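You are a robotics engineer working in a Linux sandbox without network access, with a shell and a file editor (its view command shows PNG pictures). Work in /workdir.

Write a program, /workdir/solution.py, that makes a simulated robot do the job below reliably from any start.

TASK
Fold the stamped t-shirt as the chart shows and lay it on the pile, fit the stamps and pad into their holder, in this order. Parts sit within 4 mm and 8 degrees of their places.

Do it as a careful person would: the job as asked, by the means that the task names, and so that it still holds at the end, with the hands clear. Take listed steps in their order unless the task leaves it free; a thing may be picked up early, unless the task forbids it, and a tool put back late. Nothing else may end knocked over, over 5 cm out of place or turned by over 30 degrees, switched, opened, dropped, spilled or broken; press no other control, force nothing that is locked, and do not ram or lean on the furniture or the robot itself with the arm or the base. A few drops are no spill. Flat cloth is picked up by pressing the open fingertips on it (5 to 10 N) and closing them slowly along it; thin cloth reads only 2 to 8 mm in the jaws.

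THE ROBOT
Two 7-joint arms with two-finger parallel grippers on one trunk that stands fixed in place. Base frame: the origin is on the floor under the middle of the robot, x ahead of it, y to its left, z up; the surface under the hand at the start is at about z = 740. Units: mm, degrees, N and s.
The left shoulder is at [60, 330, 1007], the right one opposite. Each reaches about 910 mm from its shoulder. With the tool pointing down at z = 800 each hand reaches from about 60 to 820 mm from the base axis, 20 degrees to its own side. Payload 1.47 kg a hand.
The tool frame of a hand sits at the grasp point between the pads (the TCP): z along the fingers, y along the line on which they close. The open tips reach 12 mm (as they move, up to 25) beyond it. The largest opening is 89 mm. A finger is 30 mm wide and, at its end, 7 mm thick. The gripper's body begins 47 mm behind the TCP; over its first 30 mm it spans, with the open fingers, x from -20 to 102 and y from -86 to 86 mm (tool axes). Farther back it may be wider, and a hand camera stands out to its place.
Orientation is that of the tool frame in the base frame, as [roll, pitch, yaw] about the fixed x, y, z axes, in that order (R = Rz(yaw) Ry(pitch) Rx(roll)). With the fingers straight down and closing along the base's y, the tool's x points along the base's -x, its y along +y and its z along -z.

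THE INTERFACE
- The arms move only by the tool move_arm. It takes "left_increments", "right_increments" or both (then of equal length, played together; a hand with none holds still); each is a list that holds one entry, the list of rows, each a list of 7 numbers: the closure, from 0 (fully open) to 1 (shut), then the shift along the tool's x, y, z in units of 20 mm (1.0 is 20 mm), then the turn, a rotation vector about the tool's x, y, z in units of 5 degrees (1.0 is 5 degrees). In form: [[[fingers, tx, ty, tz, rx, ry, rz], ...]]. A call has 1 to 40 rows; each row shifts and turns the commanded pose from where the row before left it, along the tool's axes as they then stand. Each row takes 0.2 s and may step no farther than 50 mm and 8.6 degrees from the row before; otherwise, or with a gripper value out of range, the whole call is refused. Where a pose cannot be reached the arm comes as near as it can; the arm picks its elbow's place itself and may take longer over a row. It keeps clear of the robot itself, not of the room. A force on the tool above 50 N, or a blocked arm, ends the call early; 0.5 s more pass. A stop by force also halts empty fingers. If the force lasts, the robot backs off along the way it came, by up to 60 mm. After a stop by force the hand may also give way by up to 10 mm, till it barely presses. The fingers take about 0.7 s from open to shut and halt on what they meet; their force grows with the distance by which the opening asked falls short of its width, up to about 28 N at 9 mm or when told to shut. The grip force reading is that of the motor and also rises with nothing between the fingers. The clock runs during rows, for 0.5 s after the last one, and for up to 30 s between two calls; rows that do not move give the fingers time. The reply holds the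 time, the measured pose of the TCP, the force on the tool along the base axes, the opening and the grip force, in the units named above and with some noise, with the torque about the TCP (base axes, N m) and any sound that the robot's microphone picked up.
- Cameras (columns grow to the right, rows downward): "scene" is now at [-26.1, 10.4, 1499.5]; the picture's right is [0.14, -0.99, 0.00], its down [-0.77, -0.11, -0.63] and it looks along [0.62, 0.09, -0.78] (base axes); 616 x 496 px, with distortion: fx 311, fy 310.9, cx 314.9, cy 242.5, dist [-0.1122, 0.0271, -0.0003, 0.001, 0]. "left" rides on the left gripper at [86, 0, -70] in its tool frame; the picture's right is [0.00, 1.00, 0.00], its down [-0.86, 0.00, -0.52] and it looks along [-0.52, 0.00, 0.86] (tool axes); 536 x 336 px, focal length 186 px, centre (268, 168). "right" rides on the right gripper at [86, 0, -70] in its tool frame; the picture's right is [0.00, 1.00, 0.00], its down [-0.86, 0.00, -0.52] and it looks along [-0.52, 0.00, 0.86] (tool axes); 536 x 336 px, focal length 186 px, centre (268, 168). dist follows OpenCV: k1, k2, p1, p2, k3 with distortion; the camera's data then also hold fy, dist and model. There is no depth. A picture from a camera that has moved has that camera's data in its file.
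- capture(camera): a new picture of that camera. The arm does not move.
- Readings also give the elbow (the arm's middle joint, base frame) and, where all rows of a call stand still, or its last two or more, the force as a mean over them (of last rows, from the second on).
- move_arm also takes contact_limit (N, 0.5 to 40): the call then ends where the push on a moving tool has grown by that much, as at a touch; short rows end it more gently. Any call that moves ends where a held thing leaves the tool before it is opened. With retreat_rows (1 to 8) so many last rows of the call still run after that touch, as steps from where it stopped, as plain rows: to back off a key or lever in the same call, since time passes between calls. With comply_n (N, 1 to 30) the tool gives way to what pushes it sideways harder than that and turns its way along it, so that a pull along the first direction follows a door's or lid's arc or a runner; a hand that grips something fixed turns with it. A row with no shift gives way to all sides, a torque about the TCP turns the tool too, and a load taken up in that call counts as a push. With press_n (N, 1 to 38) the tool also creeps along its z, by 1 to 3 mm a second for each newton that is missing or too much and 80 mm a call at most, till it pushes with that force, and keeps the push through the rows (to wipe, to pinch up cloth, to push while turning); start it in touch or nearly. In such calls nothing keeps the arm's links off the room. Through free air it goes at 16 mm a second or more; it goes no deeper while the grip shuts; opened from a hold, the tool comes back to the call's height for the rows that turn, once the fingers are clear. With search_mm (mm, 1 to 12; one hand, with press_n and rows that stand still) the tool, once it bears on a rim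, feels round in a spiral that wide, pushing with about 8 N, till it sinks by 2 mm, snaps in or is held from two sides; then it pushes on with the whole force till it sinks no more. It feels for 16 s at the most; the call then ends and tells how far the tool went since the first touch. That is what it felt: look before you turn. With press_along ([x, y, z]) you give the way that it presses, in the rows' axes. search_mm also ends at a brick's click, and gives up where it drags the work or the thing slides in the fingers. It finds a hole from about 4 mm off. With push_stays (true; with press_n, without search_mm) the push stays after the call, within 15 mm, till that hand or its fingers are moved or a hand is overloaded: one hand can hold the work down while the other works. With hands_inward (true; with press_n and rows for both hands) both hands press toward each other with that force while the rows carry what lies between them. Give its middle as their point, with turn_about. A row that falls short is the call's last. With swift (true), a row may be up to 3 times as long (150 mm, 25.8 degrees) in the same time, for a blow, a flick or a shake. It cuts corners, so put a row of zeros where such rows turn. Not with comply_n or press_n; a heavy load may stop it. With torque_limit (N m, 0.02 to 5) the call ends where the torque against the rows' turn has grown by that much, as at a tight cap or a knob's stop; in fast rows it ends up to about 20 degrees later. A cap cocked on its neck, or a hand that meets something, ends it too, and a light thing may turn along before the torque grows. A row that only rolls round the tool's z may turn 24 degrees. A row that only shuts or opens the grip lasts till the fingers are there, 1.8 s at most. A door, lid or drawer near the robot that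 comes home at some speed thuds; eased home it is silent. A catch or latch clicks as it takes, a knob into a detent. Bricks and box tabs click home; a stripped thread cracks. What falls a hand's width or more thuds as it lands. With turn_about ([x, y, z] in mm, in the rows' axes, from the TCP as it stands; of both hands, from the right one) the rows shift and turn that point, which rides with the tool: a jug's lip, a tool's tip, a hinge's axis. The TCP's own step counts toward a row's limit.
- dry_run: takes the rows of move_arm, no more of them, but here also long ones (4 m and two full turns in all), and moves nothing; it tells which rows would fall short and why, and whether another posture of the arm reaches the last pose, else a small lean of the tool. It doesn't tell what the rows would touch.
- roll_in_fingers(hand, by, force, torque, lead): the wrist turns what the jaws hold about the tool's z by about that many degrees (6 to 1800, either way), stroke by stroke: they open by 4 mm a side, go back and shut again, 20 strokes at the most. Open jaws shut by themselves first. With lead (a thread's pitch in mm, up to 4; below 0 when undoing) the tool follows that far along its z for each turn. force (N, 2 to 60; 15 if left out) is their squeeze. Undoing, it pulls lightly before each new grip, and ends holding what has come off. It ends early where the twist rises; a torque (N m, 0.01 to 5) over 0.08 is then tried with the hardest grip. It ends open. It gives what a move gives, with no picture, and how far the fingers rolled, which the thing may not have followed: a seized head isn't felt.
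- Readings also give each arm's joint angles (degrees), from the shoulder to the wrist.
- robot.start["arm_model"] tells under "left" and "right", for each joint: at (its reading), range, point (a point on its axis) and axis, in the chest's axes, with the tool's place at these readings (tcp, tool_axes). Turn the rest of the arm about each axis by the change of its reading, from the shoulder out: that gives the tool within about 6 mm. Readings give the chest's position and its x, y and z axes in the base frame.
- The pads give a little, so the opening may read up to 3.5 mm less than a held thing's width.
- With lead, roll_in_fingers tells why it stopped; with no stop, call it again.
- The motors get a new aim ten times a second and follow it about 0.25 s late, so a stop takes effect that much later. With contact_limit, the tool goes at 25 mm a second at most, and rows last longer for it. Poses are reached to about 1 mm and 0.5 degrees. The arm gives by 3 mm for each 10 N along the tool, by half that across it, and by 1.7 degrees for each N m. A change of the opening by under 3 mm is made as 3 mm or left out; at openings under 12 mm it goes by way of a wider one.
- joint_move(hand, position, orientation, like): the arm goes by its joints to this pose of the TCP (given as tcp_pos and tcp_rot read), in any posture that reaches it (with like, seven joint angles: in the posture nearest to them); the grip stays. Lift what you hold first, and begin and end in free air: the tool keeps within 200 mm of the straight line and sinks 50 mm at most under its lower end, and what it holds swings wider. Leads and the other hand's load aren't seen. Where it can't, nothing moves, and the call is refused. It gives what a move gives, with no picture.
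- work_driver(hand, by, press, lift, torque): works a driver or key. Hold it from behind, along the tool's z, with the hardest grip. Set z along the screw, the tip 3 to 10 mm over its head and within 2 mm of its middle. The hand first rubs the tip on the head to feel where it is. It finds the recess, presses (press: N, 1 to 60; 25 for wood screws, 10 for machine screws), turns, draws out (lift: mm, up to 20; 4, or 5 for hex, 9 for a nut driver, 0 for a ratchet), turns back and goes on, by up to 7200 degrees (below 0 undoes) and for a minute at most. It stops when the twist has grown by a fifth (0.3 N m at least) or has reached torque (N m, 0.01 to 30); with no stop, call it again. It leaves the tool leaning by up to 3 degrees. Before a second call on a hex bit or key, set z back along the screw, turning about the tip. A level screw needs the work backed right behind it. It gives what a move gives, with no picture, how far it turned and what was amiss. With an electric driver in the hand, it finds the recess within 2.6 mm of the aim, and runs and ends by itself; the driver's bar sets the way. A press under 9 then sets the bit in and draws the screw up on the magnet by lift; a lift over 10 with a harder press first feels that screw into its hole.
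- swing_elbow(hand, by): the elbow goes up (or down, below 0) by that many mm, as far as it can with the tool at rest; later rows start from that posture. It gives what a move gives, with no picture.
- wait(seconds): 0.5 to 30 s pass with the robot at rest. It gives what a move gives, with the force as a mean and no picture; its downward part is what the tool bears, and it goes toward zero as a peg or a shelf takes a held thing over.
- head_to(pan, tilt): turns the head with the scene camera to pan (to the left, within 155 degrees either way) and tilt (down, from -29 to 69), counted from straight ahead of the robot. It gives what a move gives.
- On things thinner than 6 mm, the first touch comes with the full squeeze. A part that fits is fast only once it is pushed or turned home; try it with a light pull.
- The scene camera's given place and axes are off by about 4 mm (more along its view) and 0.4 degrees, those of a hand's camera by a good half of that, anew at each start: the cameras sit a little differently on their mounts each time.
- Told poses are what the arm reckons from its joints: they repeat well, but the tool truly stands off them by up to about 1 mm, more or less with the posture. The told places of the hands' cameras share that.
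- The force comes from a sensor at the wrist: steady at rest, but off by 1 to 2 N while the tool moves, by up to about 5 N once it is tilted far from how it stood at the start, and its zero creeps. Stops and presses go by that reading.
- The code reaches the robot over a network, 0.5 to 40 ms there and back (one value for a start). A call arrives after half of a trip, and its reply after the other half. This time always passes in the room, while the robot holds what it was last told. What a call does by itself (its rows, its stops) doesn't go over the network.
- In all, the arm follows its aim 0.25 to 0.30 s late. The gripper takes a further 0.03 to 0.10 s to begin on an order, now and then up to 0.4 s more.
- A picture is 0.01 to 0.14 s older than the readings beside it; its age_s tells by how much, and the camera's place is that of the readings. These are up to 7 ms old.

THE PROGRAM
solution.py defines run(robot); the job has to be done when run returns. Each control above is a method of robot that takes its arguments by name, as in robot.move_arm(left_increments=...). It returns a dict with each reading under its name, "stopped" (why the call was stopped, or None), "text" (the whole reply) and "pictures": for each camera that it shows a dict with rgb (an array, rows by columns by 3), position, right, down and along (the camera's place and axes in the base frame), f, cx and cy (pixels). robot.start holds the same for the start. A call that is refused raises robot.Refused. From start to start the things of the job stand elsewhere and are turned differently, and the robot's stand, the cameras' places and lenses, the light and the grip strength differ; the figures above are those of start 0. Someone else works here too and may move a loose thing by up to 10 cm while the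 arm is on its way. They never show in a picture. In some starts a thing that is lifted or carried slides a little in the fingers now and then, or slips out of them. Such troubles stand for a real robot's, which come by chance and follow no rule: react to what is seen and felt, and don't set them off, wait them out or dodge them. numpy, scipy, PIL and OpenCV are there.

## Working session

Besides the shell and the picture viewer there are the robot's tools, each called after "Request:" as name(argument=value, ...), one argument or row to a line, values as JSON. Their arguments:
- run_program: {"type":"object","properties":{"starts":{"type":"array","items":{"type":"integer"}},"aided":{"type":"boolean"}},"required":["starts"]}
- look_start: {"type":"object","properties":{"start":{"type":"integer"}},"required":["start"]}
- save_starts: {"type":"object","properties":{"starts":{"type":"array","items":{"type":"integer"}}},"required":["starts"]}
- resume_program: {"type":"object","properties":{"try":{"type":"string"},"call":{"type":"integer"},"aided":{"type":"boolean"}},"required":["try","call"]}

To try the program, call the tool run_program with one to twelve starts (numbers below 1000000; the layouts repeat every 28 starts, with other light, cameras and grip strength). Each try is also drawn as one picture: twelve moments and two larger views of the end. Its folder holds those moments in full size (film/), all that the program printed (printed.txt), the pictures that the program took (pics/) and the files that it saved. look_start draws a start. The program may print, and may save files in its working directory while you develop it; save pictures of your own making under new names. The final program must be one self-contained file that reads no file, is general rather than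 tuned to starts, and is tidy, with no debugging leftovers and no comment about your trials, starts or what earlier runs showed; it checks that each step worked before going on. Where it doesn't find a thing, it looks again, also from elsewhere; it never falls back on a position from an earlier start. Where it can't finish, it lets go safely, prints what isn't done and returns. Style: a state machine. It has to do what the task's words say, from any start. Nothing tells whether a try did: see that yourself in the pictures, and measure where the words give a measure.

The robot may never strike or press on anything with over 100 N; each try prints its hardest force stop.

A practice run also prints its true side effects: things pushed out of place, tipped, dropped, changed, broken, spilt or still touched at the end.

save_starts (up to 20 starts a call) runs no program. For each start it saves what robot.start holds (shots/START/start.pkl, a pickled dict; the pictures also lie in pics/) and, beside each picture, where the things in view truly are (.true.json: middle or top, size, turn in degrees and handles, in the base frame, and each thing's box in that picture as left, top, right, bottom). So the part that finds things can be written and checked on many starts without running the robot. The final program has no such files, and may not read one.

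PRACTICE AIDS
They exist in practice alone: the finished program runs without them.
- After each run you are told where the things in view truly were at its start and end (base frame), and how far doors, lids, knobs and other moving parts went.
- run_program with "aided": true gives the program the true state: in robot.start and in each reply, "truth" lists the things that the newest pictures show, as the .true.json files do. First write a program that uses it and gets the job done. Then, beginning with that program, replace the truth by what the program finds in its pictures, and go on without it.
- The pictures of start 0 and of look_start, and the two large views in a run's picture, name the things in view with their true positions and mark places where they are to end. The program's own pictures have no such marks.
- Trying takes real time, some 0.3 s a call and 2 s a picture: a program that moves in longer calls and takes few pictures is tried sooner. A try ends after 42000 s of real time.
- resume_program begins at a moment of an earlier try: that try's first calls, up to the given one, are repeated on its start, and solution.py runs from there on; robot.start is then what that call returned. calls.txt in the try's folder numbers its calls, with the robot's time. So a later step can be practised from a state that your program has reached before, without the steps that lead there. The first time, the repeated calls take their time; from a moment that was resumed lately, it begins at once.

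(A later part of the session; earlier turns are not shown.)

```bash
cd /workdir && wc -l src/*.py
```

```text
  160 src/a_head.py
  266 src/b_arms.py
  330 src/c_vision.py
   73 src/d_table.py
  118 src/e_cloth.py
  242 src/f_scene.py
  237 src/g_carry.py
  156 src/g_pile.py
  217 src/h_fold.py
  183 src/i_job.py
 1982 total
```

```bash
cd /workdir && cat src/a_head.py src/b_arms.py
```

```text
"""Fold the stamped t-shirt onto its pile, then fit the stamps and the ink pad into their holder.

The shirt needs both hands, so it is folded in a work zone that both arms reach. Whatever stands
in that zone is set aside first. The pile is drawn up to the folded shirt and pushed back with it.
Units are mm, degrees and N, in the base frame.
"""
import contextlib
import heapq
import itertools
import math
from dataclasses import dataclass, field, replace
from enum import Enum
from functools import cached_property

import cv2
import numpy as np
from scipy import ndimage, optimize
from scipy.spatial.transform import Rotation

TABLE = 740.0
LEFT, RIGHT = HANDS = ('left', 'right')
SIDE = {LEFT: 1, RIGHT: -1}
OTHER = {LEFT: RIGHT, RIGHT: LEFT}


class Trouble(Exception):
    """A step did not work."""


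# ---------------------------------------------------------------- plane geometry

def heading(angle):
    return np.array([math.cos(math.radians(angle)), math.sin(math.radians(angle))])


def bearing(vector):
    return math.degrees(math.atan2(vector[1], vector[0]))


def length(vector):
    return float(np.linalg.norm(vector))


def unit(vector):
    return np.asarray(vector, float) / max(length(vector), 1e-9)


def wrap(angle, period=360.0):
    return (angle + period / 2) % period - period / 2


def raised(xy, z):
    """Points of the plane, put at height z."""
    xy = np.asarray(xy, float)
    return np.concatenate([xy, np.broadcast_to(z, xy.shape[:-1])[..., None]], axis=-1)


@dataclass(frozen=True)
class Frame:
    """A place on the table: u runs along its angle, v to the left of that."""
    origin: np.ndarray
    angle: float = 0.0

    @property
    def u(self):
        return heading(self.angle)

    @property
    def v(self):
        return heading(self.angle + 90)

    def at(self, local):
        return self.origin + np.asarray(local, float) @ np.array([self.u, self.v])

    def local(self, xy):
        return (np.asarray(xy, float) - self.origin) @ np.array([self.u, self.v]).T

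    def shifted(self, local, turn=0.0):
        return Frame(self.at(local), self.angle + turn)

    def near(self, other, distance, turn):
        return length(self.origin - other.origin) < distance and abs(wrap(self.angle - other.angle)) < turn


def rectangle(along, across):
    return np.array([[1, -1], [1, 1], [-1, 1], [-1, -1]]) * [along / 2, across / 2]


def regular(sides, flats):
    radius = flats / 2 / math.cos(math.pi / sides)
    return np.array([radius * heading(360 * (k + 0.5) / sides) for k in range(sides)])


def edge_samples(outline, spacing):
    """Points along a counter-clockwise outline, with their outward normals."""
    points, normals = [], []
    for start, end in zip(outline, np.roll(outline, -1, axis=0)):
        count = max(1, round(length(end - start) / spacing))
        points += [start + (end - start) * (k + 0.5) / count for k in range(count)]
        normals += [heading(bearing(end - start) - 90)] * count
    return np.array(points), np.array(normals)


def gap_to(outline, points):
    """The least distance of these points from a polygon; below 0 inside it."""
    polygon = np.float32(outline)
    return min(-cv2.pointPolygonTest(polygon, (float(x), float(y)), True) for x, y in points)


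# ---------------------------------------------------------------- the things of the job

@dataclass(frozen=True, eq=False)
class Shape:
    """An upright prism. A grip is (angle of the closing line, width, middle)."""
    name: str
    outline: np.ndarray
    height: float
    period: int
    grips: tuple = ()
    well: tuple = ()


def grips_across(*widths):
    """Grips through the middle, on evenly spaced pairs of faces."""
    return tuple((180 * k / len(widths), width, (0, 0)) for k, width in enumerate(widths))


SQUARE = Shape('square stamp', rectangle(37, 37), 28, 90, grips_across(37, 37), (0.5, 31.0))
ROUND = Shape('round stamp', regular(36, 40), 28, 60, grips_across(40, 40, 40), (-58.0, 31.0))
HEXAGON = Shape('hexagon stamp', regular(6, 39), 28, 60, grips_across(39, 39, 39), (-58.0, -28.7))
OBLONG = Shape('oblong stamp', rectangle(28, 50), 28, 180, grips_across(28, 50), (0.3, -27.5))
PAD = Shape('ink pad', rectangle(48, 70), 22, 180, grips_across(48, 70), (56.5, -0.6))
PARTS = (SQUARE, ROUND, HEXAGON, OBLONG, PAD)
HOLDER = Shape('holder', rectangle(180, 124), 17, 360, ((90, 73.5, (0.5, -25.2)),))
WELL_DEPTH = 9.0
WELL_PLAY = 1.0
PILE_LENGTH, PILE_WIDTH, STACK_HEIGHT = 224.0, 186.0, 62.0
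PILE = Shape('pile', rectangle(PILE_LENGTH, PILE_WIDTH), 40, 360)
PRINT_MARKS = np.array([(u, v) for u in (0, -87) for v in (-66, -22, 22, 66)] + [(-45, v) for v in (-44, 0, 44)])
PLAIN_MARKS = np.array([(u, v) for u in (40, 70) for v in (-66, -22, 22, 66)])
HEM_WIDTH, SHIRT_LENGTH = 310.0, 430.0
CHART_HEIGHT, CHART_SLOPE = 265.0, 0.36


@dataclass(eq=False)
class Item:
    """A rigid thing and where it stands."""
    shape: Shape
    frame: Frame
    foot: float = TABLE

    @property
    def top(self):
        return raised(self.frame.origin, self.foot + self.shape.height)

    @property
    def outline(self):
        return self.frame.at(self.shape.outline)


# ---------------------------------------------------------------- the arms

SHOULDER = {hand: np.array([60.0, 330.0 * SIDE[hand], 1007.0]) for hand in HANDS}
REST_JOINTS = [-73.0, -10.0, 0.0, 138.0, 0.0, 52.0]
WRIST_BACK, WRIST_ASIDE, WRIST_REACH = 247.0, 76.0, 634.0
FULL_OPENING = 88.7
TIP = 24.0
CAMERA = np.array([86.0, 0.0, -70.0 - TIP])
BODY = np.array([*itertools.product((-15, 15), (-30, 30), (0,)), *itertools.product((-20, 102), (-86, 86), (-71,)),
                 *itertools.product((115,), (-45, 45), (-94,)), *itertools.product((-45, 45), (-45, 45), (-130, -250))])


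def tips_short(opening):
    """How far the fingertips draw back from their shut place at this opening."""
    swing = math.asin(max(opening / 2 - 8.9, 0) / 55)
    return max(TIP - (55 * math.cos(swing) - 30.0), 0.0)


@dataclass(frozen=True)
class Pose:
    """A hand, told by its shut fingertips.

    At yaw 0 the fingers close along y and the camera is on the robot's side. The lean is a level
    vector: the way in which the fingers point, and by how many degrees. An opening of None stays.
    """
    point: np.ndarray
    yaw: float
    lean: np.ndarray = field(default_factory=lambda: np.zeros(2))
    opening: float = None

    @cached_property
    def axes(self):
        leaning = Rotation.from_rotvec([self.lean[1], -self.lean[0], 0], degrees=True)
        return (leaning * Rotation.from_euler('yz', [180, self.yaw], degrees=True)).as_matrix()

    @property
    def tcp(self):
        return self.point - TIP * self.axes[:, 2]

    def at(self, local):
        return self.point + np.asarray(local, float) @ self.axes.T

    def moved(self, shift, **changes):
        return replace(self, point=self.point + np.asarray(shift, float), **changes)

    def lifted(self, by, **changes):
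        return self.moved([0, 0, by], **changes)

    def toward(self, goal, share):
        return Pose(self.point + (goal.point - self.point) * share, self.yaw + (goal.yaw - self.yaw) * share,
                    self.lean + (goal.lean - self.lean) * share, goal.opening)


def azimuth(hand, point):
    return bearing(point[:2] - SHOULDER[hand][:2])


def span(hand, point):
    """How far a place lies from a shoulder, as seen from above."""
    return length(point[:2] - SHOULDER[hand][:2])


def twist(hand, pose):
    """The roll of the wrist; its stops are near 0 and 360, with the camera toward the shoulder."""
    return (pose.yaw - azimuth(hand, pose.point)) % 360


def in_reach(hand, pose):
    along = pose.axes[:, 2]
    wrist = pose.tcp - WRIST_BACK * along - SHOULDER[hand]
    return length(wrist - WRIST_ASIDE * unit(wrist - (wrist @ along) * along)) < WRIST_REACH


def cramped(hand, pose):
    """Whether the wrist would come too near its shoulder."""
    return span(hand, pose.at((0, 0, -230))) < 210


def stretched(hand, pose, way=None):
    """The pose, leaning as far as it needs to be in reach: along the arm, or else along the given way."""
    way = heading(azimuth(hand, pose.point)) if way is None else way
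    way = -way if span(hand, pose.point) < 400 and cramped(hand, pose) else way
    for angle in range(0, 60, 2):
        leaning = replace(pose, lean=pose.lean + angle * way)
        if in_reach(hand, leaning) and (angle > 22 or not cramped(hand, leaning)):
            break
    return leaning


def squarely(hand, pose):
    """The pose, leaning as far as its reach needs, but only so that both fingertips stay level."""
    way = heading(pose.yaw)
    return stretched(hand, pose, way if way @ heading(azimuth(hand, pose.point)) > 0 else -way)


def looking(hand, target, distance, yaw):
    """The pose in which the hand's camera has a target in the part of its picture that the fingers leave free."""
    pose = Pose(target, yaw, opening=FULL_OPENING)
    for _ in range(4):
        point = target - pose.axes @ (CAMERA + distance * unit([-0.27, 0, 1]))
        pose = stretched(hand, Pose(point, yaw, opening=FULL_OPENING))
    return pose


class Arms:
    """Moves the hands through poses and keeps the newest readings."""

    def __init__(self, robot):
        self.robot = robot
        self.readings = robot.start
        self.asked = {hand: self.opening(hand) for hand in HANDS}
        self.resting = {LEFT: np.array([170.0, 730.0, 880.0]), RIGHT: np.array([170.0, -630.0, 880.0])}
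        self.clearance = lambda points: math.inf

    def call(self, control, **arguments):
        try:
            self.readings = getattr(self.robot, control)(**arguments)
        except self.robot.Refused as refusal:
            self.readings = self.robot.wait(seconds=0.5)
            raise Trouble(f'{control} was refused: {refusal}') from refusal
        return self.readings['stopped']

    def opening(self, hand):
        return self.readings[hand + '_opening']

    def pose(self, hand):
        axes = Rotation.from_euler('xyz', self.readings[hand + '_tcp_rot'], degrees=True).as_matrix()
        point = np.array(self.readings[hand + '_tcp_pos']) + TIP * axes[:, 2]
        lean = unit(axes[:2, 2]) * math.degrees(math.acos(min(1.0, -axes[2, 2])))
        upright = Pose(point, 0, lean).axes.T @ axes
        yaw = -bearing(upright[:2, 0])
        rolled = azimuth(hand, point) + 180 + SIDE[hand] * self.readings[hand + '_joint angles'][6]
        return Pose(point, rolled + wrap(yaw - rolled), lean, self.asked[hand])

    def next_pose(self, hand, last, goal, free):
        """The goal, leaning into reach and away from the chart.

        A free hand turns the long way round to avoid the wrist's stops; any other stays at the stop.
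        """
        facing, slack = azimuth(hand, goal.point), 2 if free else 100
        rolls = [roll for roll in twist(hand, goal) + np.array([-360, 0, 360]) if -slack < roll < 360 + slack]
        roll = np.clip(min(rolls, key=lambda roll: abs(facing + roll - last.yaw)), 6, 354)
        pose = stretched(hand, replace(goal, yaw=facing + roll,
                                       opening=last.opening if goal.opening is None else goal.opening))
        while self.clearance(pose.at(BODY[4:])) < 4 and pose.lean[0] < 34:
            pose = replace(pose, lean=pose.lean + [2, 0])
        return pose

    @staticmethod
    def rows(poses):
        rows = []
        for before, after in zip(poses, poses[1:]):
            axes = before.axes
            shift = axes.T @ (after.tcp - before.tcp) / 20
            turn = Rotation.from_matrix(axes.T @ after.axes).as_rotvec(degrees=True) / 5
            closure = np.clip(1 - after.opening / FULL_OPENING, 0, 1)
            rows.append([float(value) for value in (closure, *shift, *turn)])
        return rows

    @staticmethod
    def between(hand, last, goal, share, curved):
        """A pose on the straight way, or on a curve round the shoulder."""
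        pose = last.toward(goal, share)
        if not curved:
            return pose
        radius, angle = np.dot([1 - share, share], [(span(hand, end.point), azimuth(hand, end.point)) for end in (last, goal)])
        return replace(pose, point=raised(SHOULDER[hand][:2] + radius * heading(angle), pose.point[2]))

    def follow(self, ways, step=45.0, turn=8.0, curved=False, **options):
        """Takes each hand through its poses, both in step. Tells why it stopped, or None."""
        paths = {hand: [self.pose(hand)] for hand in ways}
        for index in range(max(len(way) for way in ways.values())):
            legs = {hand: (path[-1], self.next_pose(hand, path[-1], ways[hand][:index + 1][-1], curved))
                    for hand, path in paths.items()}
            count = max(math.ceil(max(length(goal.point - last.point) / step, 0.5,
                                      (abs(goal.yaw - last.yaw) + length(goal.lean - last.lean)) / turn))
                        for last, goal in legs.values())
            for hand, (last, goal) in legs.items():
                paths[hand] += [self.between(hand, last, goal, (k + 1) / count, curved) for k in range(count)]
        size = 40 if options.keys() & {'press_n', 'swift'} else 16
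        for first in range(0, max(len(path) for path in paths.values()) - 1, size):
            parts = {hand: path[first:first + size + 1] for hand, path in paths.items()}
            self.asked.update({hand: part[-1].opening for hand, part in parts.items()})
            stopped = self.call('move_arm', **options,
                                **{hand + '_increments': [self.rows(part)] for hand, part in parts.items()})
            if stopped:
                return stopped
        for hand, path in paths.items():
            if 'press_n' not in options and length(self.pose(hand).point - path[-1].point) > 25:
                return f'the {hand} hand fell short'
        return None

    def move(self, ways, **options):
        stopped = self.follow(ways, **options)
        if stopped:
            raise Trouble(stopped)

    def way_to(self, hand, goal, height):
        """Poses that lead to a goal at a safe height, drawn in toward the robot as far as the chart needs."""
        start, end = (pose.lifted(max(height - pose.point[2], 0)) for pose in (self.pose(hand), goal))
        end = self.next_pose(hand, start, end, True)
        for back in (0, 60, 130, 220):
            drawn_in = [pose.moved([-np.clip(pose.point[0] - 250, 0, back), 0, 0]) for pose in (start, end) if back]
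            way = [start, *drawn_in, end]
            if all(self.clearance(self.between(hand, last, following, share, True).at(BODY)) > 0
                   for last, following in zip(way, way[1:]) for share in np.linspace(0.1, 0.9, 9)):
                break
        return way + [goal]

    def travel(self, goals, height=TABLE + 110):
        """Brings empty hands briskly to their goals."""
        self.move({hand: self.way_to(hand, goal, height) for hand, goal in goals.items()},
                  step=70, turn=18, curved=True, swift=True)

    def askew(self, hand):
        """How far the arm's links have rolled out of their upright plane."""
        return np.abs(self.readings[hand + '_joint angles'])[[2, 4]].max()

    def rest(self, *hands):
        """Takes hands out of the way and out of the head's view, and sets their elbows upright.

        A hand that stands under the other arm first comes out sideways.
        """
        goals, (near, far) = {}, sorted(HANDS, key=lambda hand: self.pose(hand).point[0])
        ahead, aside, _ = self.pose(far).point - self.pose(near).point
        if near in hands and ahead > 150 and abs(aside) < 150:
            self.follow({near: [self.pose(near).moved([0, 130 * SIDE[near], 0])]})
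        for hand in hands:
            now, point = self.pose(hand), self.resting[hand]
            if length(now.point - point) > 20:
                goals[hand] = Pose(point, azimuth(hand, point) + np.clip(now.yaw - azimuth(hand, now.point), 60, 300))
        if goals:
            self.travel(goals)
        for hand in hands:
            if self.askew(hand) > 25:
                with contextlib.suppress(Trouble):
                    self.call('joint_move', hand=hand, position=self.readings[hand + '_tcp_pos'],
                              orientation=self.readings[hand + '_tcp_rot'],
                              like=REST_JOINTS + [float(SIDE[hand] * (twist(hand, self.pose(hand)) - 180))])

    def lift_off(self, hand, height):
        """Raises an empty hand. A first call may end where the fingers part from something soft."""
        way = {hand: [self.pose(hand).lifted(height)]}
        if self.follow(way, step=16):
            self.move(way, step=16)

    def touch_down(self, hand, depth, force):
        """Lowers the hand until it meets something; tells whether it did."""
        return bool(self.follow({hand: [self.pose(hand).lifted(-depth)]}, step=4, contact_limit=force))

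    def grip(self, hand, opening):
        self.move({hand: [replace(self.pose(hand), opening=opening)]})

    def let_go(self):
        """Sets down what the hands hold, opens them and lifts them clear."""
        for hand in HANDS:
            if self.asked[hand] == 0 and self.opening(hand) > 15:
                self.touch_down(hand, self.pose(hand).point[2] - TABLE, 4)
            if self.asked[hand] == 0:
                opening = np.clip(self.opening(hand) + 16, 44, FULL_OPENING)
                self.follow({hand: [replace(self.pose(hand), opening=opening)]})
        self.follow({hand: [self.pose(hand).lifted(max(TABLE + 110 - self.pose(hand).point[2], 0))] for hand in HANDS},
                    step=20)
        self.follow({hand: [replace(self.pose(hand), opening=60)] * 3 for hand in HANDS})
```

```bash
cd /workdir && cat src/c_vision.py src/d_table.py
```

```text
# ---------------------------------------------------------------- pictures

FINGER_ROW = 190
MOUNT_ERROR = {'scene': (2.5, 2.5, 5.0, 0.3, 0.3, 0.3), **dict.fromkeys(HANDS, (1.5, 1.5, 2.5, 0.17, 0.17, 0.17))}


class Grid:
    """A raster in a frame: rows run along u, columns along v."""

    def __init__(self, low, high, cell, frame=Frame(np.zeros(2))):
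        self.low, self.cell, self.frame = np.asarray(low, float), cell, frame
        self.us, self.vs = (np.arange(start, end, cell) for start, end in zip(low, high))
        self.shape = (len(self.us), len(self.vs))
        self.xy = frame.at(np.stack(np.meshgrid(self.us, self.vs, indexing='ij'), axis=-1))

    @classmethod
    def around(cls, centre, half, cell):
        return cls(centre - half, centre + half, cell)

    def index(self, xy):
        return (self.frame.local(xy) - self.low) / self.cell

    def read(self, image, xy):
        return ndimage.map_coordinates(image, np.moveaxis(self.index(xy), -1, 0), order=1, output=float)

    def fill(self, outline, margin=0.0):
        mask = np.zeros(self.shape, np.uint8)
        cv2.fillPoly(mask, [np.int32(np.round(self.index(outline)[:, ::-1]))], 1)
        return self.grown(mask > 0, margin)

    def depth(self, mask):
        """How far each cell lies inside the mask."""
        return np.minimum(cv2.distanceTransform(np.uint8(mask), cv2.DIST_L2, 5), 1e4) * self.cell

    def grown(self, mask, radius):
        return self.depth(~mask) <= radius

    def closed(self, mask, radius):
        return self.depth(self.grown(mask, radius)) > radius

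    def opened(self, mask, radius):
        return self.grown(self.depth(mask) > radius, radius)

    def area(self, image):
        return float(image.sum()) * self.cell ** 2

    def blur(self, image, width):
        return cv2.GaussianBlur(np.float32(image), (0, 0), width / self.cell)


def largest(mask):
    labels, count = ndimage.label(mask)
    return labels == 1 + np.argmax(np.bincount(labels.ravel())[1:]) if count else mask


def chroma(rgb):
    logs = np.log(rgb + 4)
    return np.stack([logs[..., 0] - logs[..., 1], logs[..., 2] - logs[..., 1]], axis=-1)


class View:
    """A picture with its camera. The mount is the camera's shift and turn, in its own axes."""

    def __init__(self, camera, picture, mount, table_colour=None):
        self.camera, self.picture, self.table_colour = camera, picture, table_colour
        axes = np.array([picture['right'], picture['down'], picture['along']], float)
        self.position = np.array(picture['position'], float) + mount[:3] @ axes
        self.axes = Rotation.from_rotvec(mount[3:], degrees=True).as_matrix().T @ axes
        self.focal = np.array([picture['f'], picture.get('fy', picture['f'])])
        self.centre = np.array([picture['cx'], picture['cy']])
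        self.dist = np.array(picture.get('dist', np.zeros(5)), float)

    def distort(self, rays):
        x, y = rays[..., 0], rays[..., 1]
        k1, k2, p1, p2, k3 = self.dist
        r2 = np.minimum(x * x + y * y, 2.5)
        scale = 1 + r2 * (k1 + r2 * (k2 + r2 * k3))
        return np.stack([x * scale + 2 * p1 * x * y + p2 * (r2 + 2 * x * x),
                         y * scale + 2 * p2 * x * y + p1 * (r2 + 2 * y * y)], axis=-1)

    def project(self, points):
        local = (points - self.position) @ self.axes.T
        return self.distort(local[..., :2] / np.maximum(local[..., 2:], 1.0)) * self.focal + self.centre

    def cast(self, pixels, z):
        """Where the rays of these pixels meet the height z."""
        rays = seen = (pixels - self.centre) / self.focal
        for _ in range(12):
            rays = rays + seen - self.distort(rays)
        ways = raised(rays, 1.0) @ self.axes
        return self.position[:2] + ways[..., :2] * (z - self.position[2]) / ways[..., 2:]

    def carry_to(self, xy, z, other_z):
        """Where points at height z seem to lie if they are taken to be at another height."""
        nadir, eye = self.position[:2], self.position[2]
        return nadir + (xy - nadir) * (eye - other_z) / (eye - z)

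    def silhouette(self, item, z, height=None):
        """The outline that an item covers in a top view at height z."""
        heights = (item.foot, item.foot + (height or item.shape.height))
        points = np.vstack([self.carry_to(item.outline, level, z) for level in heights])
        return cv2.convexHull(np.float32(points))[:, 0]

    def rectify(self, grid, z):
        """The picture laid onto the height z, and which cells of it were seen."""
        rgb = np.float32(self.picture['rgb'])
        pixels = np.float32(self.project(raised(grid.xy, z)))
        last_row = FINGER_ROW if self.camera in HANDS else rgb.shape[0] - 2
        seen = (pixels > 1).all(axis=-1) & (pixels < [rgb.shape[1] - 2, last_row]).all(axis=-1)
        return cv2.remap(rgb, pixels, None, cv2.INTER_CUBIC, borderMode=cv2.BORDER_REPLICATE).clip(0), seen

    def pixel_size(self, point):
        return length(point - self.position) / self.focal[0]


class TopView:
    """A view laid onto one height, with its cells sorted by their colour against the table's green."""

    def __init__(self, view, grid, z):
        self.view, self.grid, self.z = view, grid, z
        rgb, self.seen = view.rectify(grid, z)
        rgb = grid.blur(rgb, 0.6 * view.pixel_size(raised(grid.xy.mean(axis=(0, 1)), z)))
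        self.red, self.blue = np.moveaxis(chroma(rgb) - view.table_colour[:2], -1, 0)
        self.light = rgb[..., 1] / view.table_colour[2]
        lit = self.seen & (self.light > 0.22)
        self.green = lit & (self.red < 0.13) & (self.blue > -0.13)
        yellow = lit & (self.blue < -0.15) & (self.blue < -0.72 * self.red)
        yellow &= grid.grown(grid.depth(yellow) > 5, 12)
        self.cloth = yellow | ndimage.binary_fill_holes(grid.closed(yellow, 18)) & lit & ~self.green
        self.wood = lit & (self.red > 0.33) & ~self.cloth
        self.grey = lit & (self.red > 0.15) & (self.red < 0.33) & (np.abs(self.blue - 0.04) < 0.13)

    def print_map(self):
        """How strongly each cell of the cloth is printed, from 0 to 1."""
        inner = self.grid.depth(self.cloth) > 9
        if not inner.any():
            return np.zeros(self.grid.shape)
        bluer = self.grid.blur(self.blue, 3) - np.percentile(self.blue[inner], 65) - 0.045
        redder = np.where(bluer > -0.09, self.grid.blur(self.red, 3) - np.median(self.red[inner]) - 0.05, 0)
        return np.clip(np.maximum(bluer, redder) / 0.06, 0, 1) * inner


def table_colour(view):
    """The chroma and the brightness of the table, as this camera shows them."""
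    rgb, seen = view.rectify(Grid((380, -800), (800, 400), 6.0), TABLE)
    rgb = rgb[seen & (rgb[..., 1] > 40)]
    tones = chroma(rgb)
    greenest = np.median(tones[tones[:, 0] <= np.percentile(tones[:, 0], 30)], axis=0)
    table = np.linalg.norm(tones - greenest, axis=1) < 0.12
    return np.append(np.median(tones[table], axis=0), np.median(rgb[table, 1]))


class Eyes:
    """The three cameras. They are set true against each other on things that several of them have seen."""

    def __init__(self, arms):
        self.arms = arms
        self.mounts = {camera: np.zeros(6) for camera in MOUNT_ERROR}
        self.colours = {camera: table_colour(View(camera, picture, self.mounts[camera]))
                        for camera, picture in arms.robot.start['pictures'].items()}
        self.sightings, self.trued = [], set()

    def look(self, camera):
        picture = self.arms.robot.capture(camera=camera)['pictures'][camera]
        return View(camera, picture, self.mounts[camera], self.colours[camera])

    def renewed(self, view):
        return View(view.camera, view.picture, self.mounts[view.camera], view.table_colour)

    def look_toward(self, xy):
        """A picture from the head, turned to a place on the table."""
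        pan, tilt = bearing(xy + [120, 0]), 56.0
        if length(np.subtract(self.arms.readings['head pan, tilt'], [pan, tilt])) > 4:
            self.arms.call('head_to', pan=pan, tilt=tilt)
        return self.look('scene')

    def calibrate(self, sightings, trust):
        """Takes up sightings (view, item) of one thing at rest, and gives that thing where it best fits them."""
        item = sightings[-1][1]
        self.sightings.append((item.top[2], trust, [(view, view.project(seen.top)) for view, seen in sightings]))
        spread = np.concatenate(list(MOUNT_ERROR.values()))

        def places(errors):
            mounts = dict(zip(MOUNT_ERROR, (errors * spread).reshape(3, 6)))
            return mounts, [np.array([View(view.camera, view.picture, mounts[view.camera]).cast(pixel, z)
                                      for view, pixel in views]) for z, _, views in self.sightings]

        def misfit(errors):
            return np.concatenate([errors] + [((seen - seen.mean(axis=0)) * weight).ravel()
                                              for seen, (_, weight, _) in zip(places(errors)[1], self.sightings)])

        self.mounts, found = places(optimize.least_squares(misfit, np.zeros(18), method='lm', max_nfev=40).x)
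        return replace(item, frame=Frame(found[-1].mean(axis=0), item.frame.angle))


# ---------------------------------------------------------------- finding rigid things

def search(scores, frame, span, turn, step, radius):
    """The frame nearby that scores best, found from coarse to fine. The scores are for a frame and many shifts."""
    for _ in range(4):
        steps = np.arange(-math.ceil(span / step), math.ceil(span / step) + 1) * step
        shifts = np.array(list(itertools.product(steps, steps)))
        turns = np.linspace(-turn, turn, 1 + 2 * math.ceil(turn / math.degrees(step / radius)))
        table = np.array([scores(frame.shifted((0, 0), angle), shifts) for angle in turns])
        row, column = np.unravel_index(table.argmax(), table.shape)
        frame = Frame(frame.origin + shifts[column], frame.angle + turns[row])
        span, turn, step = step, min(turn, math.degrees(step / radius)), step / 2.9
    return frame, table.max()


def edges_of(view, item, filled, spacing):
    """The edges that a camera sees of an item, as points in its frame at the height of its top, with normals and weights.

    The wells of the holder show their rims, or else the parts that fill them.
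    """
    frame, z = item.frame, item.top[2]
    prisms = [(item.shape.outline, 1, z, item.foot)]
    for part in PARTS if item.shape is HOLDER else ():
        floor = z - WELL_DEPTH
        prisms.append((part.outline + part.well, 1, floor + part.height, z) if part in filled else
                      (part.outline + part.well, -1, z, floor))
    shadows = {part: view.silhouette(Item(part, frame.shifted(part.well), z), z, part.height - WELL_DEPTH)
               for part in filled}
    edges = []
    for owner, (outline, side, top, foot) in zip((None, *PARTS), prisms):
        points, normals = edge_samples(outline, spacing)
        rims = frame.at(points + (side < 0) * WELL_PLAY * normals)
        walls = side * ((frame.local(view.position[:2]) - points) * normals).sum(axis=1) > 0
        edges += [(*frame.local(point), *normal, weight)
                  for among, height, weight in ((slice(None), top, 1.0), (walls, foot, 0.4))
                  for point, normal in zip(view.carry_to(rims[among], height, z), normals[among])
                  if all(part is owner or gap_to(shadow, [point]) > 2 for part, shadow in shadows.items())]
    edges = np.array(edges)
    return edges[:, :2], edges[:, 2:4], edges[:, 4]


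def fit(view, guess, span, turn, filled=(), least_seen=0.6):
    """Lays an item's edges onto those of the picture, near a guess. Gives the item and a score up to 1."""
    top = guess.top
    pixel = view.pixel_size(top)
    radius = np.linalg.norm(guess.shape.outline, axis=1).max()
    grid = Grid.around(top[:2], radius + span + 40, max(pixel / 2, radius / 150))
    rgb, seen = view.rectify(grid, top[2])
    red, green, blue = np.moveaxis(grid.blur(rgb, 0.5 * pixel) / view.table_colour[2], -1, 0)
    tones = np.array([(red + green + blue) / 4, 2 * (red - green), 2 * (blue - green)])
    du, dv = np.gradient(tones * pixel / grid.blur(green + 0.3, 8 * pixel), grid.cell, axis=(1, 2))
    seen = grid.depth(seen) > 2 * pixel
    maps = [(a * b).sum(axis=0) * seen for a, b in ((du, du), (du, dv), (dv, dv))]

    def scores(frame, shifts):
        points, normals, weights = edges_of(view, replace(guess, frame=frame), filled, max(radius / 14, 3.0))
        places, (nu, nv) = frame.at(points), Frame(np.zeros(2), frame.angle).at(normals).T
        uu, uv, vv = (grid.read(image, places + shifts[:, None]) for image in maps)
        edge = np.sqrt(np.maximum(nu * nu * uu + 2 * nu * nv * uv + nv * nv * vv, 0))
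        return (edge / (edge + 0.2)) @ weights / max(grid.read(seen, places) @ weights, least_seen * weights.sum())

    frame, score = search(scores, guess.frame, span, turn, max(1.6 * pixel, span / 7), radius)
    return replace(guess, frame=frame), score


def best_rectangle(grid, inside, size):
    """The frame of the rectangle that holds most of a map and has least of it round its rim."""
    reach = length(size) / 2 + 20
    stencil = Grid.around(np.zeros(2), math.ceil(reach / grid.cell) * grid.cell, grid.cell)
    best = (-np.inf, None)
    for angle in range(-90, 90, 6):
        beyond = (np.abs(Frame(np.zeros(2), angle).local(stencil.xy)) - np.divide(size, 2)).max(axis=-1)
        kernel = np.float32((beyond < 0) - 0.7 * ((beyond >= 0) & (beyond < 20))) / (beyond < 0).sum()
        match = cv2.filter2D(np.float32(inside), -1, kernel, borderType=cv2.BORDER_CONSTANT)
        if match.max() > best[0]:
            best = (match.max(), Frame(grid.xy[np.unravel_index(match.argmax(), match.shape)], angle))
    return best


def find_holder(view, grid, filled=()):
    top = TopView(view, grid, TABLE + HOLDER.height)
    wood = ndimage.binary_fill_holes(top.wood & (top.light < 1.3)) & ~top.green
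    share, frame = best_rectangle(grid, wood, (184, 128))
    if share < 0.35:
        return None
    item, score = max((fit(view, Item(HOLDER, frame.shifted((0, 0), turn)), 18, 9, filled) for turn in (0, 180)),
                      key=lambda result: result[1])
    return item if score > 0.25 else None


def find_pile(view, grid, height=PILE.height):
    """The pile, told by the print on its top and the plain cloth toward the collar."""
    top = TopView(view, grid, TABLE + height)
    printed = top.print_map()
    _, frame = best_rectangle(grid, top.cloth + 4 * printed, (PILE_LENGTH, PILE_WIDTH))
    marks, plain = grid.blur(printed, 7), grid.blur(top.cloth * (1 - printed), 7)

    def scores(frame, shifts):
        return (grid.read(marks, frame.at(PRINT_MARKS) + shifts[:, None]).mean(axis=1)
                * grid.read(plain, frame.at(PLAIN_MARKS) + shifts[:, None]).mean(axis=1))

    frame, score = search(scores, frame, 48, 180, 12, 90)
    return Item(PILE, frame) if score > 0.25 else None


def spots_of(grid, mask, radius):
    """The middles of the blobs in a mask that are at least this thick."""
    depth, spots = grid.blur(grid.depth(mask), 4), []
    while depth.max() > radius and len(spots) < 12:
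        spots.append(grid.xy[np.unravel_index(depth.argmax(), depth.shape)])
        depth[np.linalg.norm(grid.xy - spots[-1], axis=-1) < 36] = 0
    return spots


def labels_near(view, xy, foot, radius):
    """The middles of the blue labels that stamps and pad bear, the nearest first."""
    grid = Grid.around(xy, radius + 15, 1.0)
    top = TopView(view, grid, foot + 26)
    ink = top.seen & (top.light > 0.25) & (top.blue - 0.45 * np.abs(top.red - 0.4) > 0.07) & ~top.cloth
    labels = ndimage.binary_fill_holes(grid.grown(ink, 6))
    return sorted((spot for spot in spots_of(grid, labels, 6) if length(spot - xy) < radius),
                  key=lambda spot: length(spot - xy))


def is_part(item, score):
    """Whether a fit is good enough; the pad's dark edges show less clearly than those of the stamps."""
    return score > (0.34 if item.shape is PAD else 0.39)


def identify(view, xy, shapes, foot):
    """How each shape would stand with its label at this place, with its score; the best comes first."""
    return sorted((fit(view, Item(shape, Frame(xy), foot), 6, shape.period / 2) for shape in shapes),
                  key=lambda result: -result[1])


# ---------------------------------------------------------------- the table

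ROOM = Grid((100, -1400), (1150, 900), 4.0)
TABLE_WIDTH = 1400.0


@dataclass
class Table:
    """The green table, the chart on it and the bare part of the table beside it."""
    front: float
    left: float
    right: float
    chart: Frame
    chart_width: float
    spare: np.ndarray

    @property
    def outline(self):
        return np.array([[self.front, self.left], [self.front, self.right],
                         [self.front + 680, self.right], [self.front + 680, self.left]])

    def room_for_shirt(self, y):
        """How far ahead the chart lets the collar of a shirt come, spread in a lane about this y."""
        foot = self.chart.at([(0, v) for v in np.linspace(-1, 1, 60) * self.chart_width / 2])
        aside = np.abs(foot[:, 1] - y)
        return (foot[:, 0] + 0.4 * np.maximum(aside - 55, 0))[aside < 260].min(initial=self.front + 560)

    def chart_gap(self, points):
        """The least distance of these points from the chart, which leans back."""
        ahead, aside = self.chart.local(points[:, :2]).T
        height = points[:, 2] - TABLE
        return np.max([CHART_SLOPE * height - ahead, np.abs(aside) - self.chart_width / 2,
                       height - CHART_HEIGHT], axis=0).min()

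    def allows(self, hand, pose):
        body = pose.at(BODY)
        return (in_reach(hand, pose) and not cramped(hand, pose) and 8 < twist(hand, pose) < 352
                and self.chart_gap(body) > 5 and body[:, 1].min() > self.left - TABLE_WIDTH + 25)

    def bare(self, grid):
        """The cells of a grid that lie on the table, before the chart or beside it."""
        ahead, aside = np.moveaxis(self.chart.local(grid.xy), -1, 0)
        return grid.fill(self.outline, 40) & ((ahead < 70) | (np.abs(aside) > self.chart_width / 2 + 60))


def find_table(view):
    top = TopView(view, ROOM, TABLE)
    green = largest(ROOM.opened(top.green & (top.light > 0.45) | top.cloth & (ROOM.xy[..., 0] < 750), 10))
    xs, ys = ROOM.xy[..., 0], ROOM.xy[..., 1]
    columns = green.sum(axis=0) * ROOM.cell > 150
    if columns.sum() * ROOM.cell < 600:
        return None
    front = np.percentile(np.where(green, xs, np.inf).min(axis=0)[columns], 35)
    rows = (ROOM.us > front + 30) & (ROOM.us < front + 400)
    left = np.percentile(np.where(green, ys, -1e4).max(axis=1)[rows], 70)
    right = np.percentile(np.where(green, ys, 1e4).min(axis=1)[rows], 10)

    behind = (xs > front + 330) & (xs < front + 640) & (ys < left - 60) & (ys > right + 60)
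    paper = behind & top.seen & (top.light > 1.2) & ~(top.green | top.cloth | top.wood)
    paper = largest(ROOM.opened(ROOM.closed(paper, 20), 12))
    if not paper.any():
        return None
    hull = cv2.approxPolyDP(cv2.convexHull(np.float32(ROOM.xy[paper])), 7, True)[:, 0].astype(float)
    start, end = max(zip(hull, np.roll(hull, -1, axis=0)),
                     key=lambda edge: (edge[0] - edge[1])[1] - 2 * abs((edge[0] - edge[1])[0]))
    chart = Frame((start + end) / 2, bearing(start - end) - 90)

    beside = top.seen & (ys > left + 40) & (ys < left + 460) & (xs > front - 20) & (xs < front + 500)
    even = np.abs(ROOM.blur(top.light, 4) / ROOM.blur(top.light, 14) - 1) < 0.07
    spare = beside & even & (top.red > 0.13) & (top.red < 0.4) & (top.light > 0.6)
    return Table(front, left, right, chart, length(end - start) + 60, ROOM.opened(spare, 20))
```

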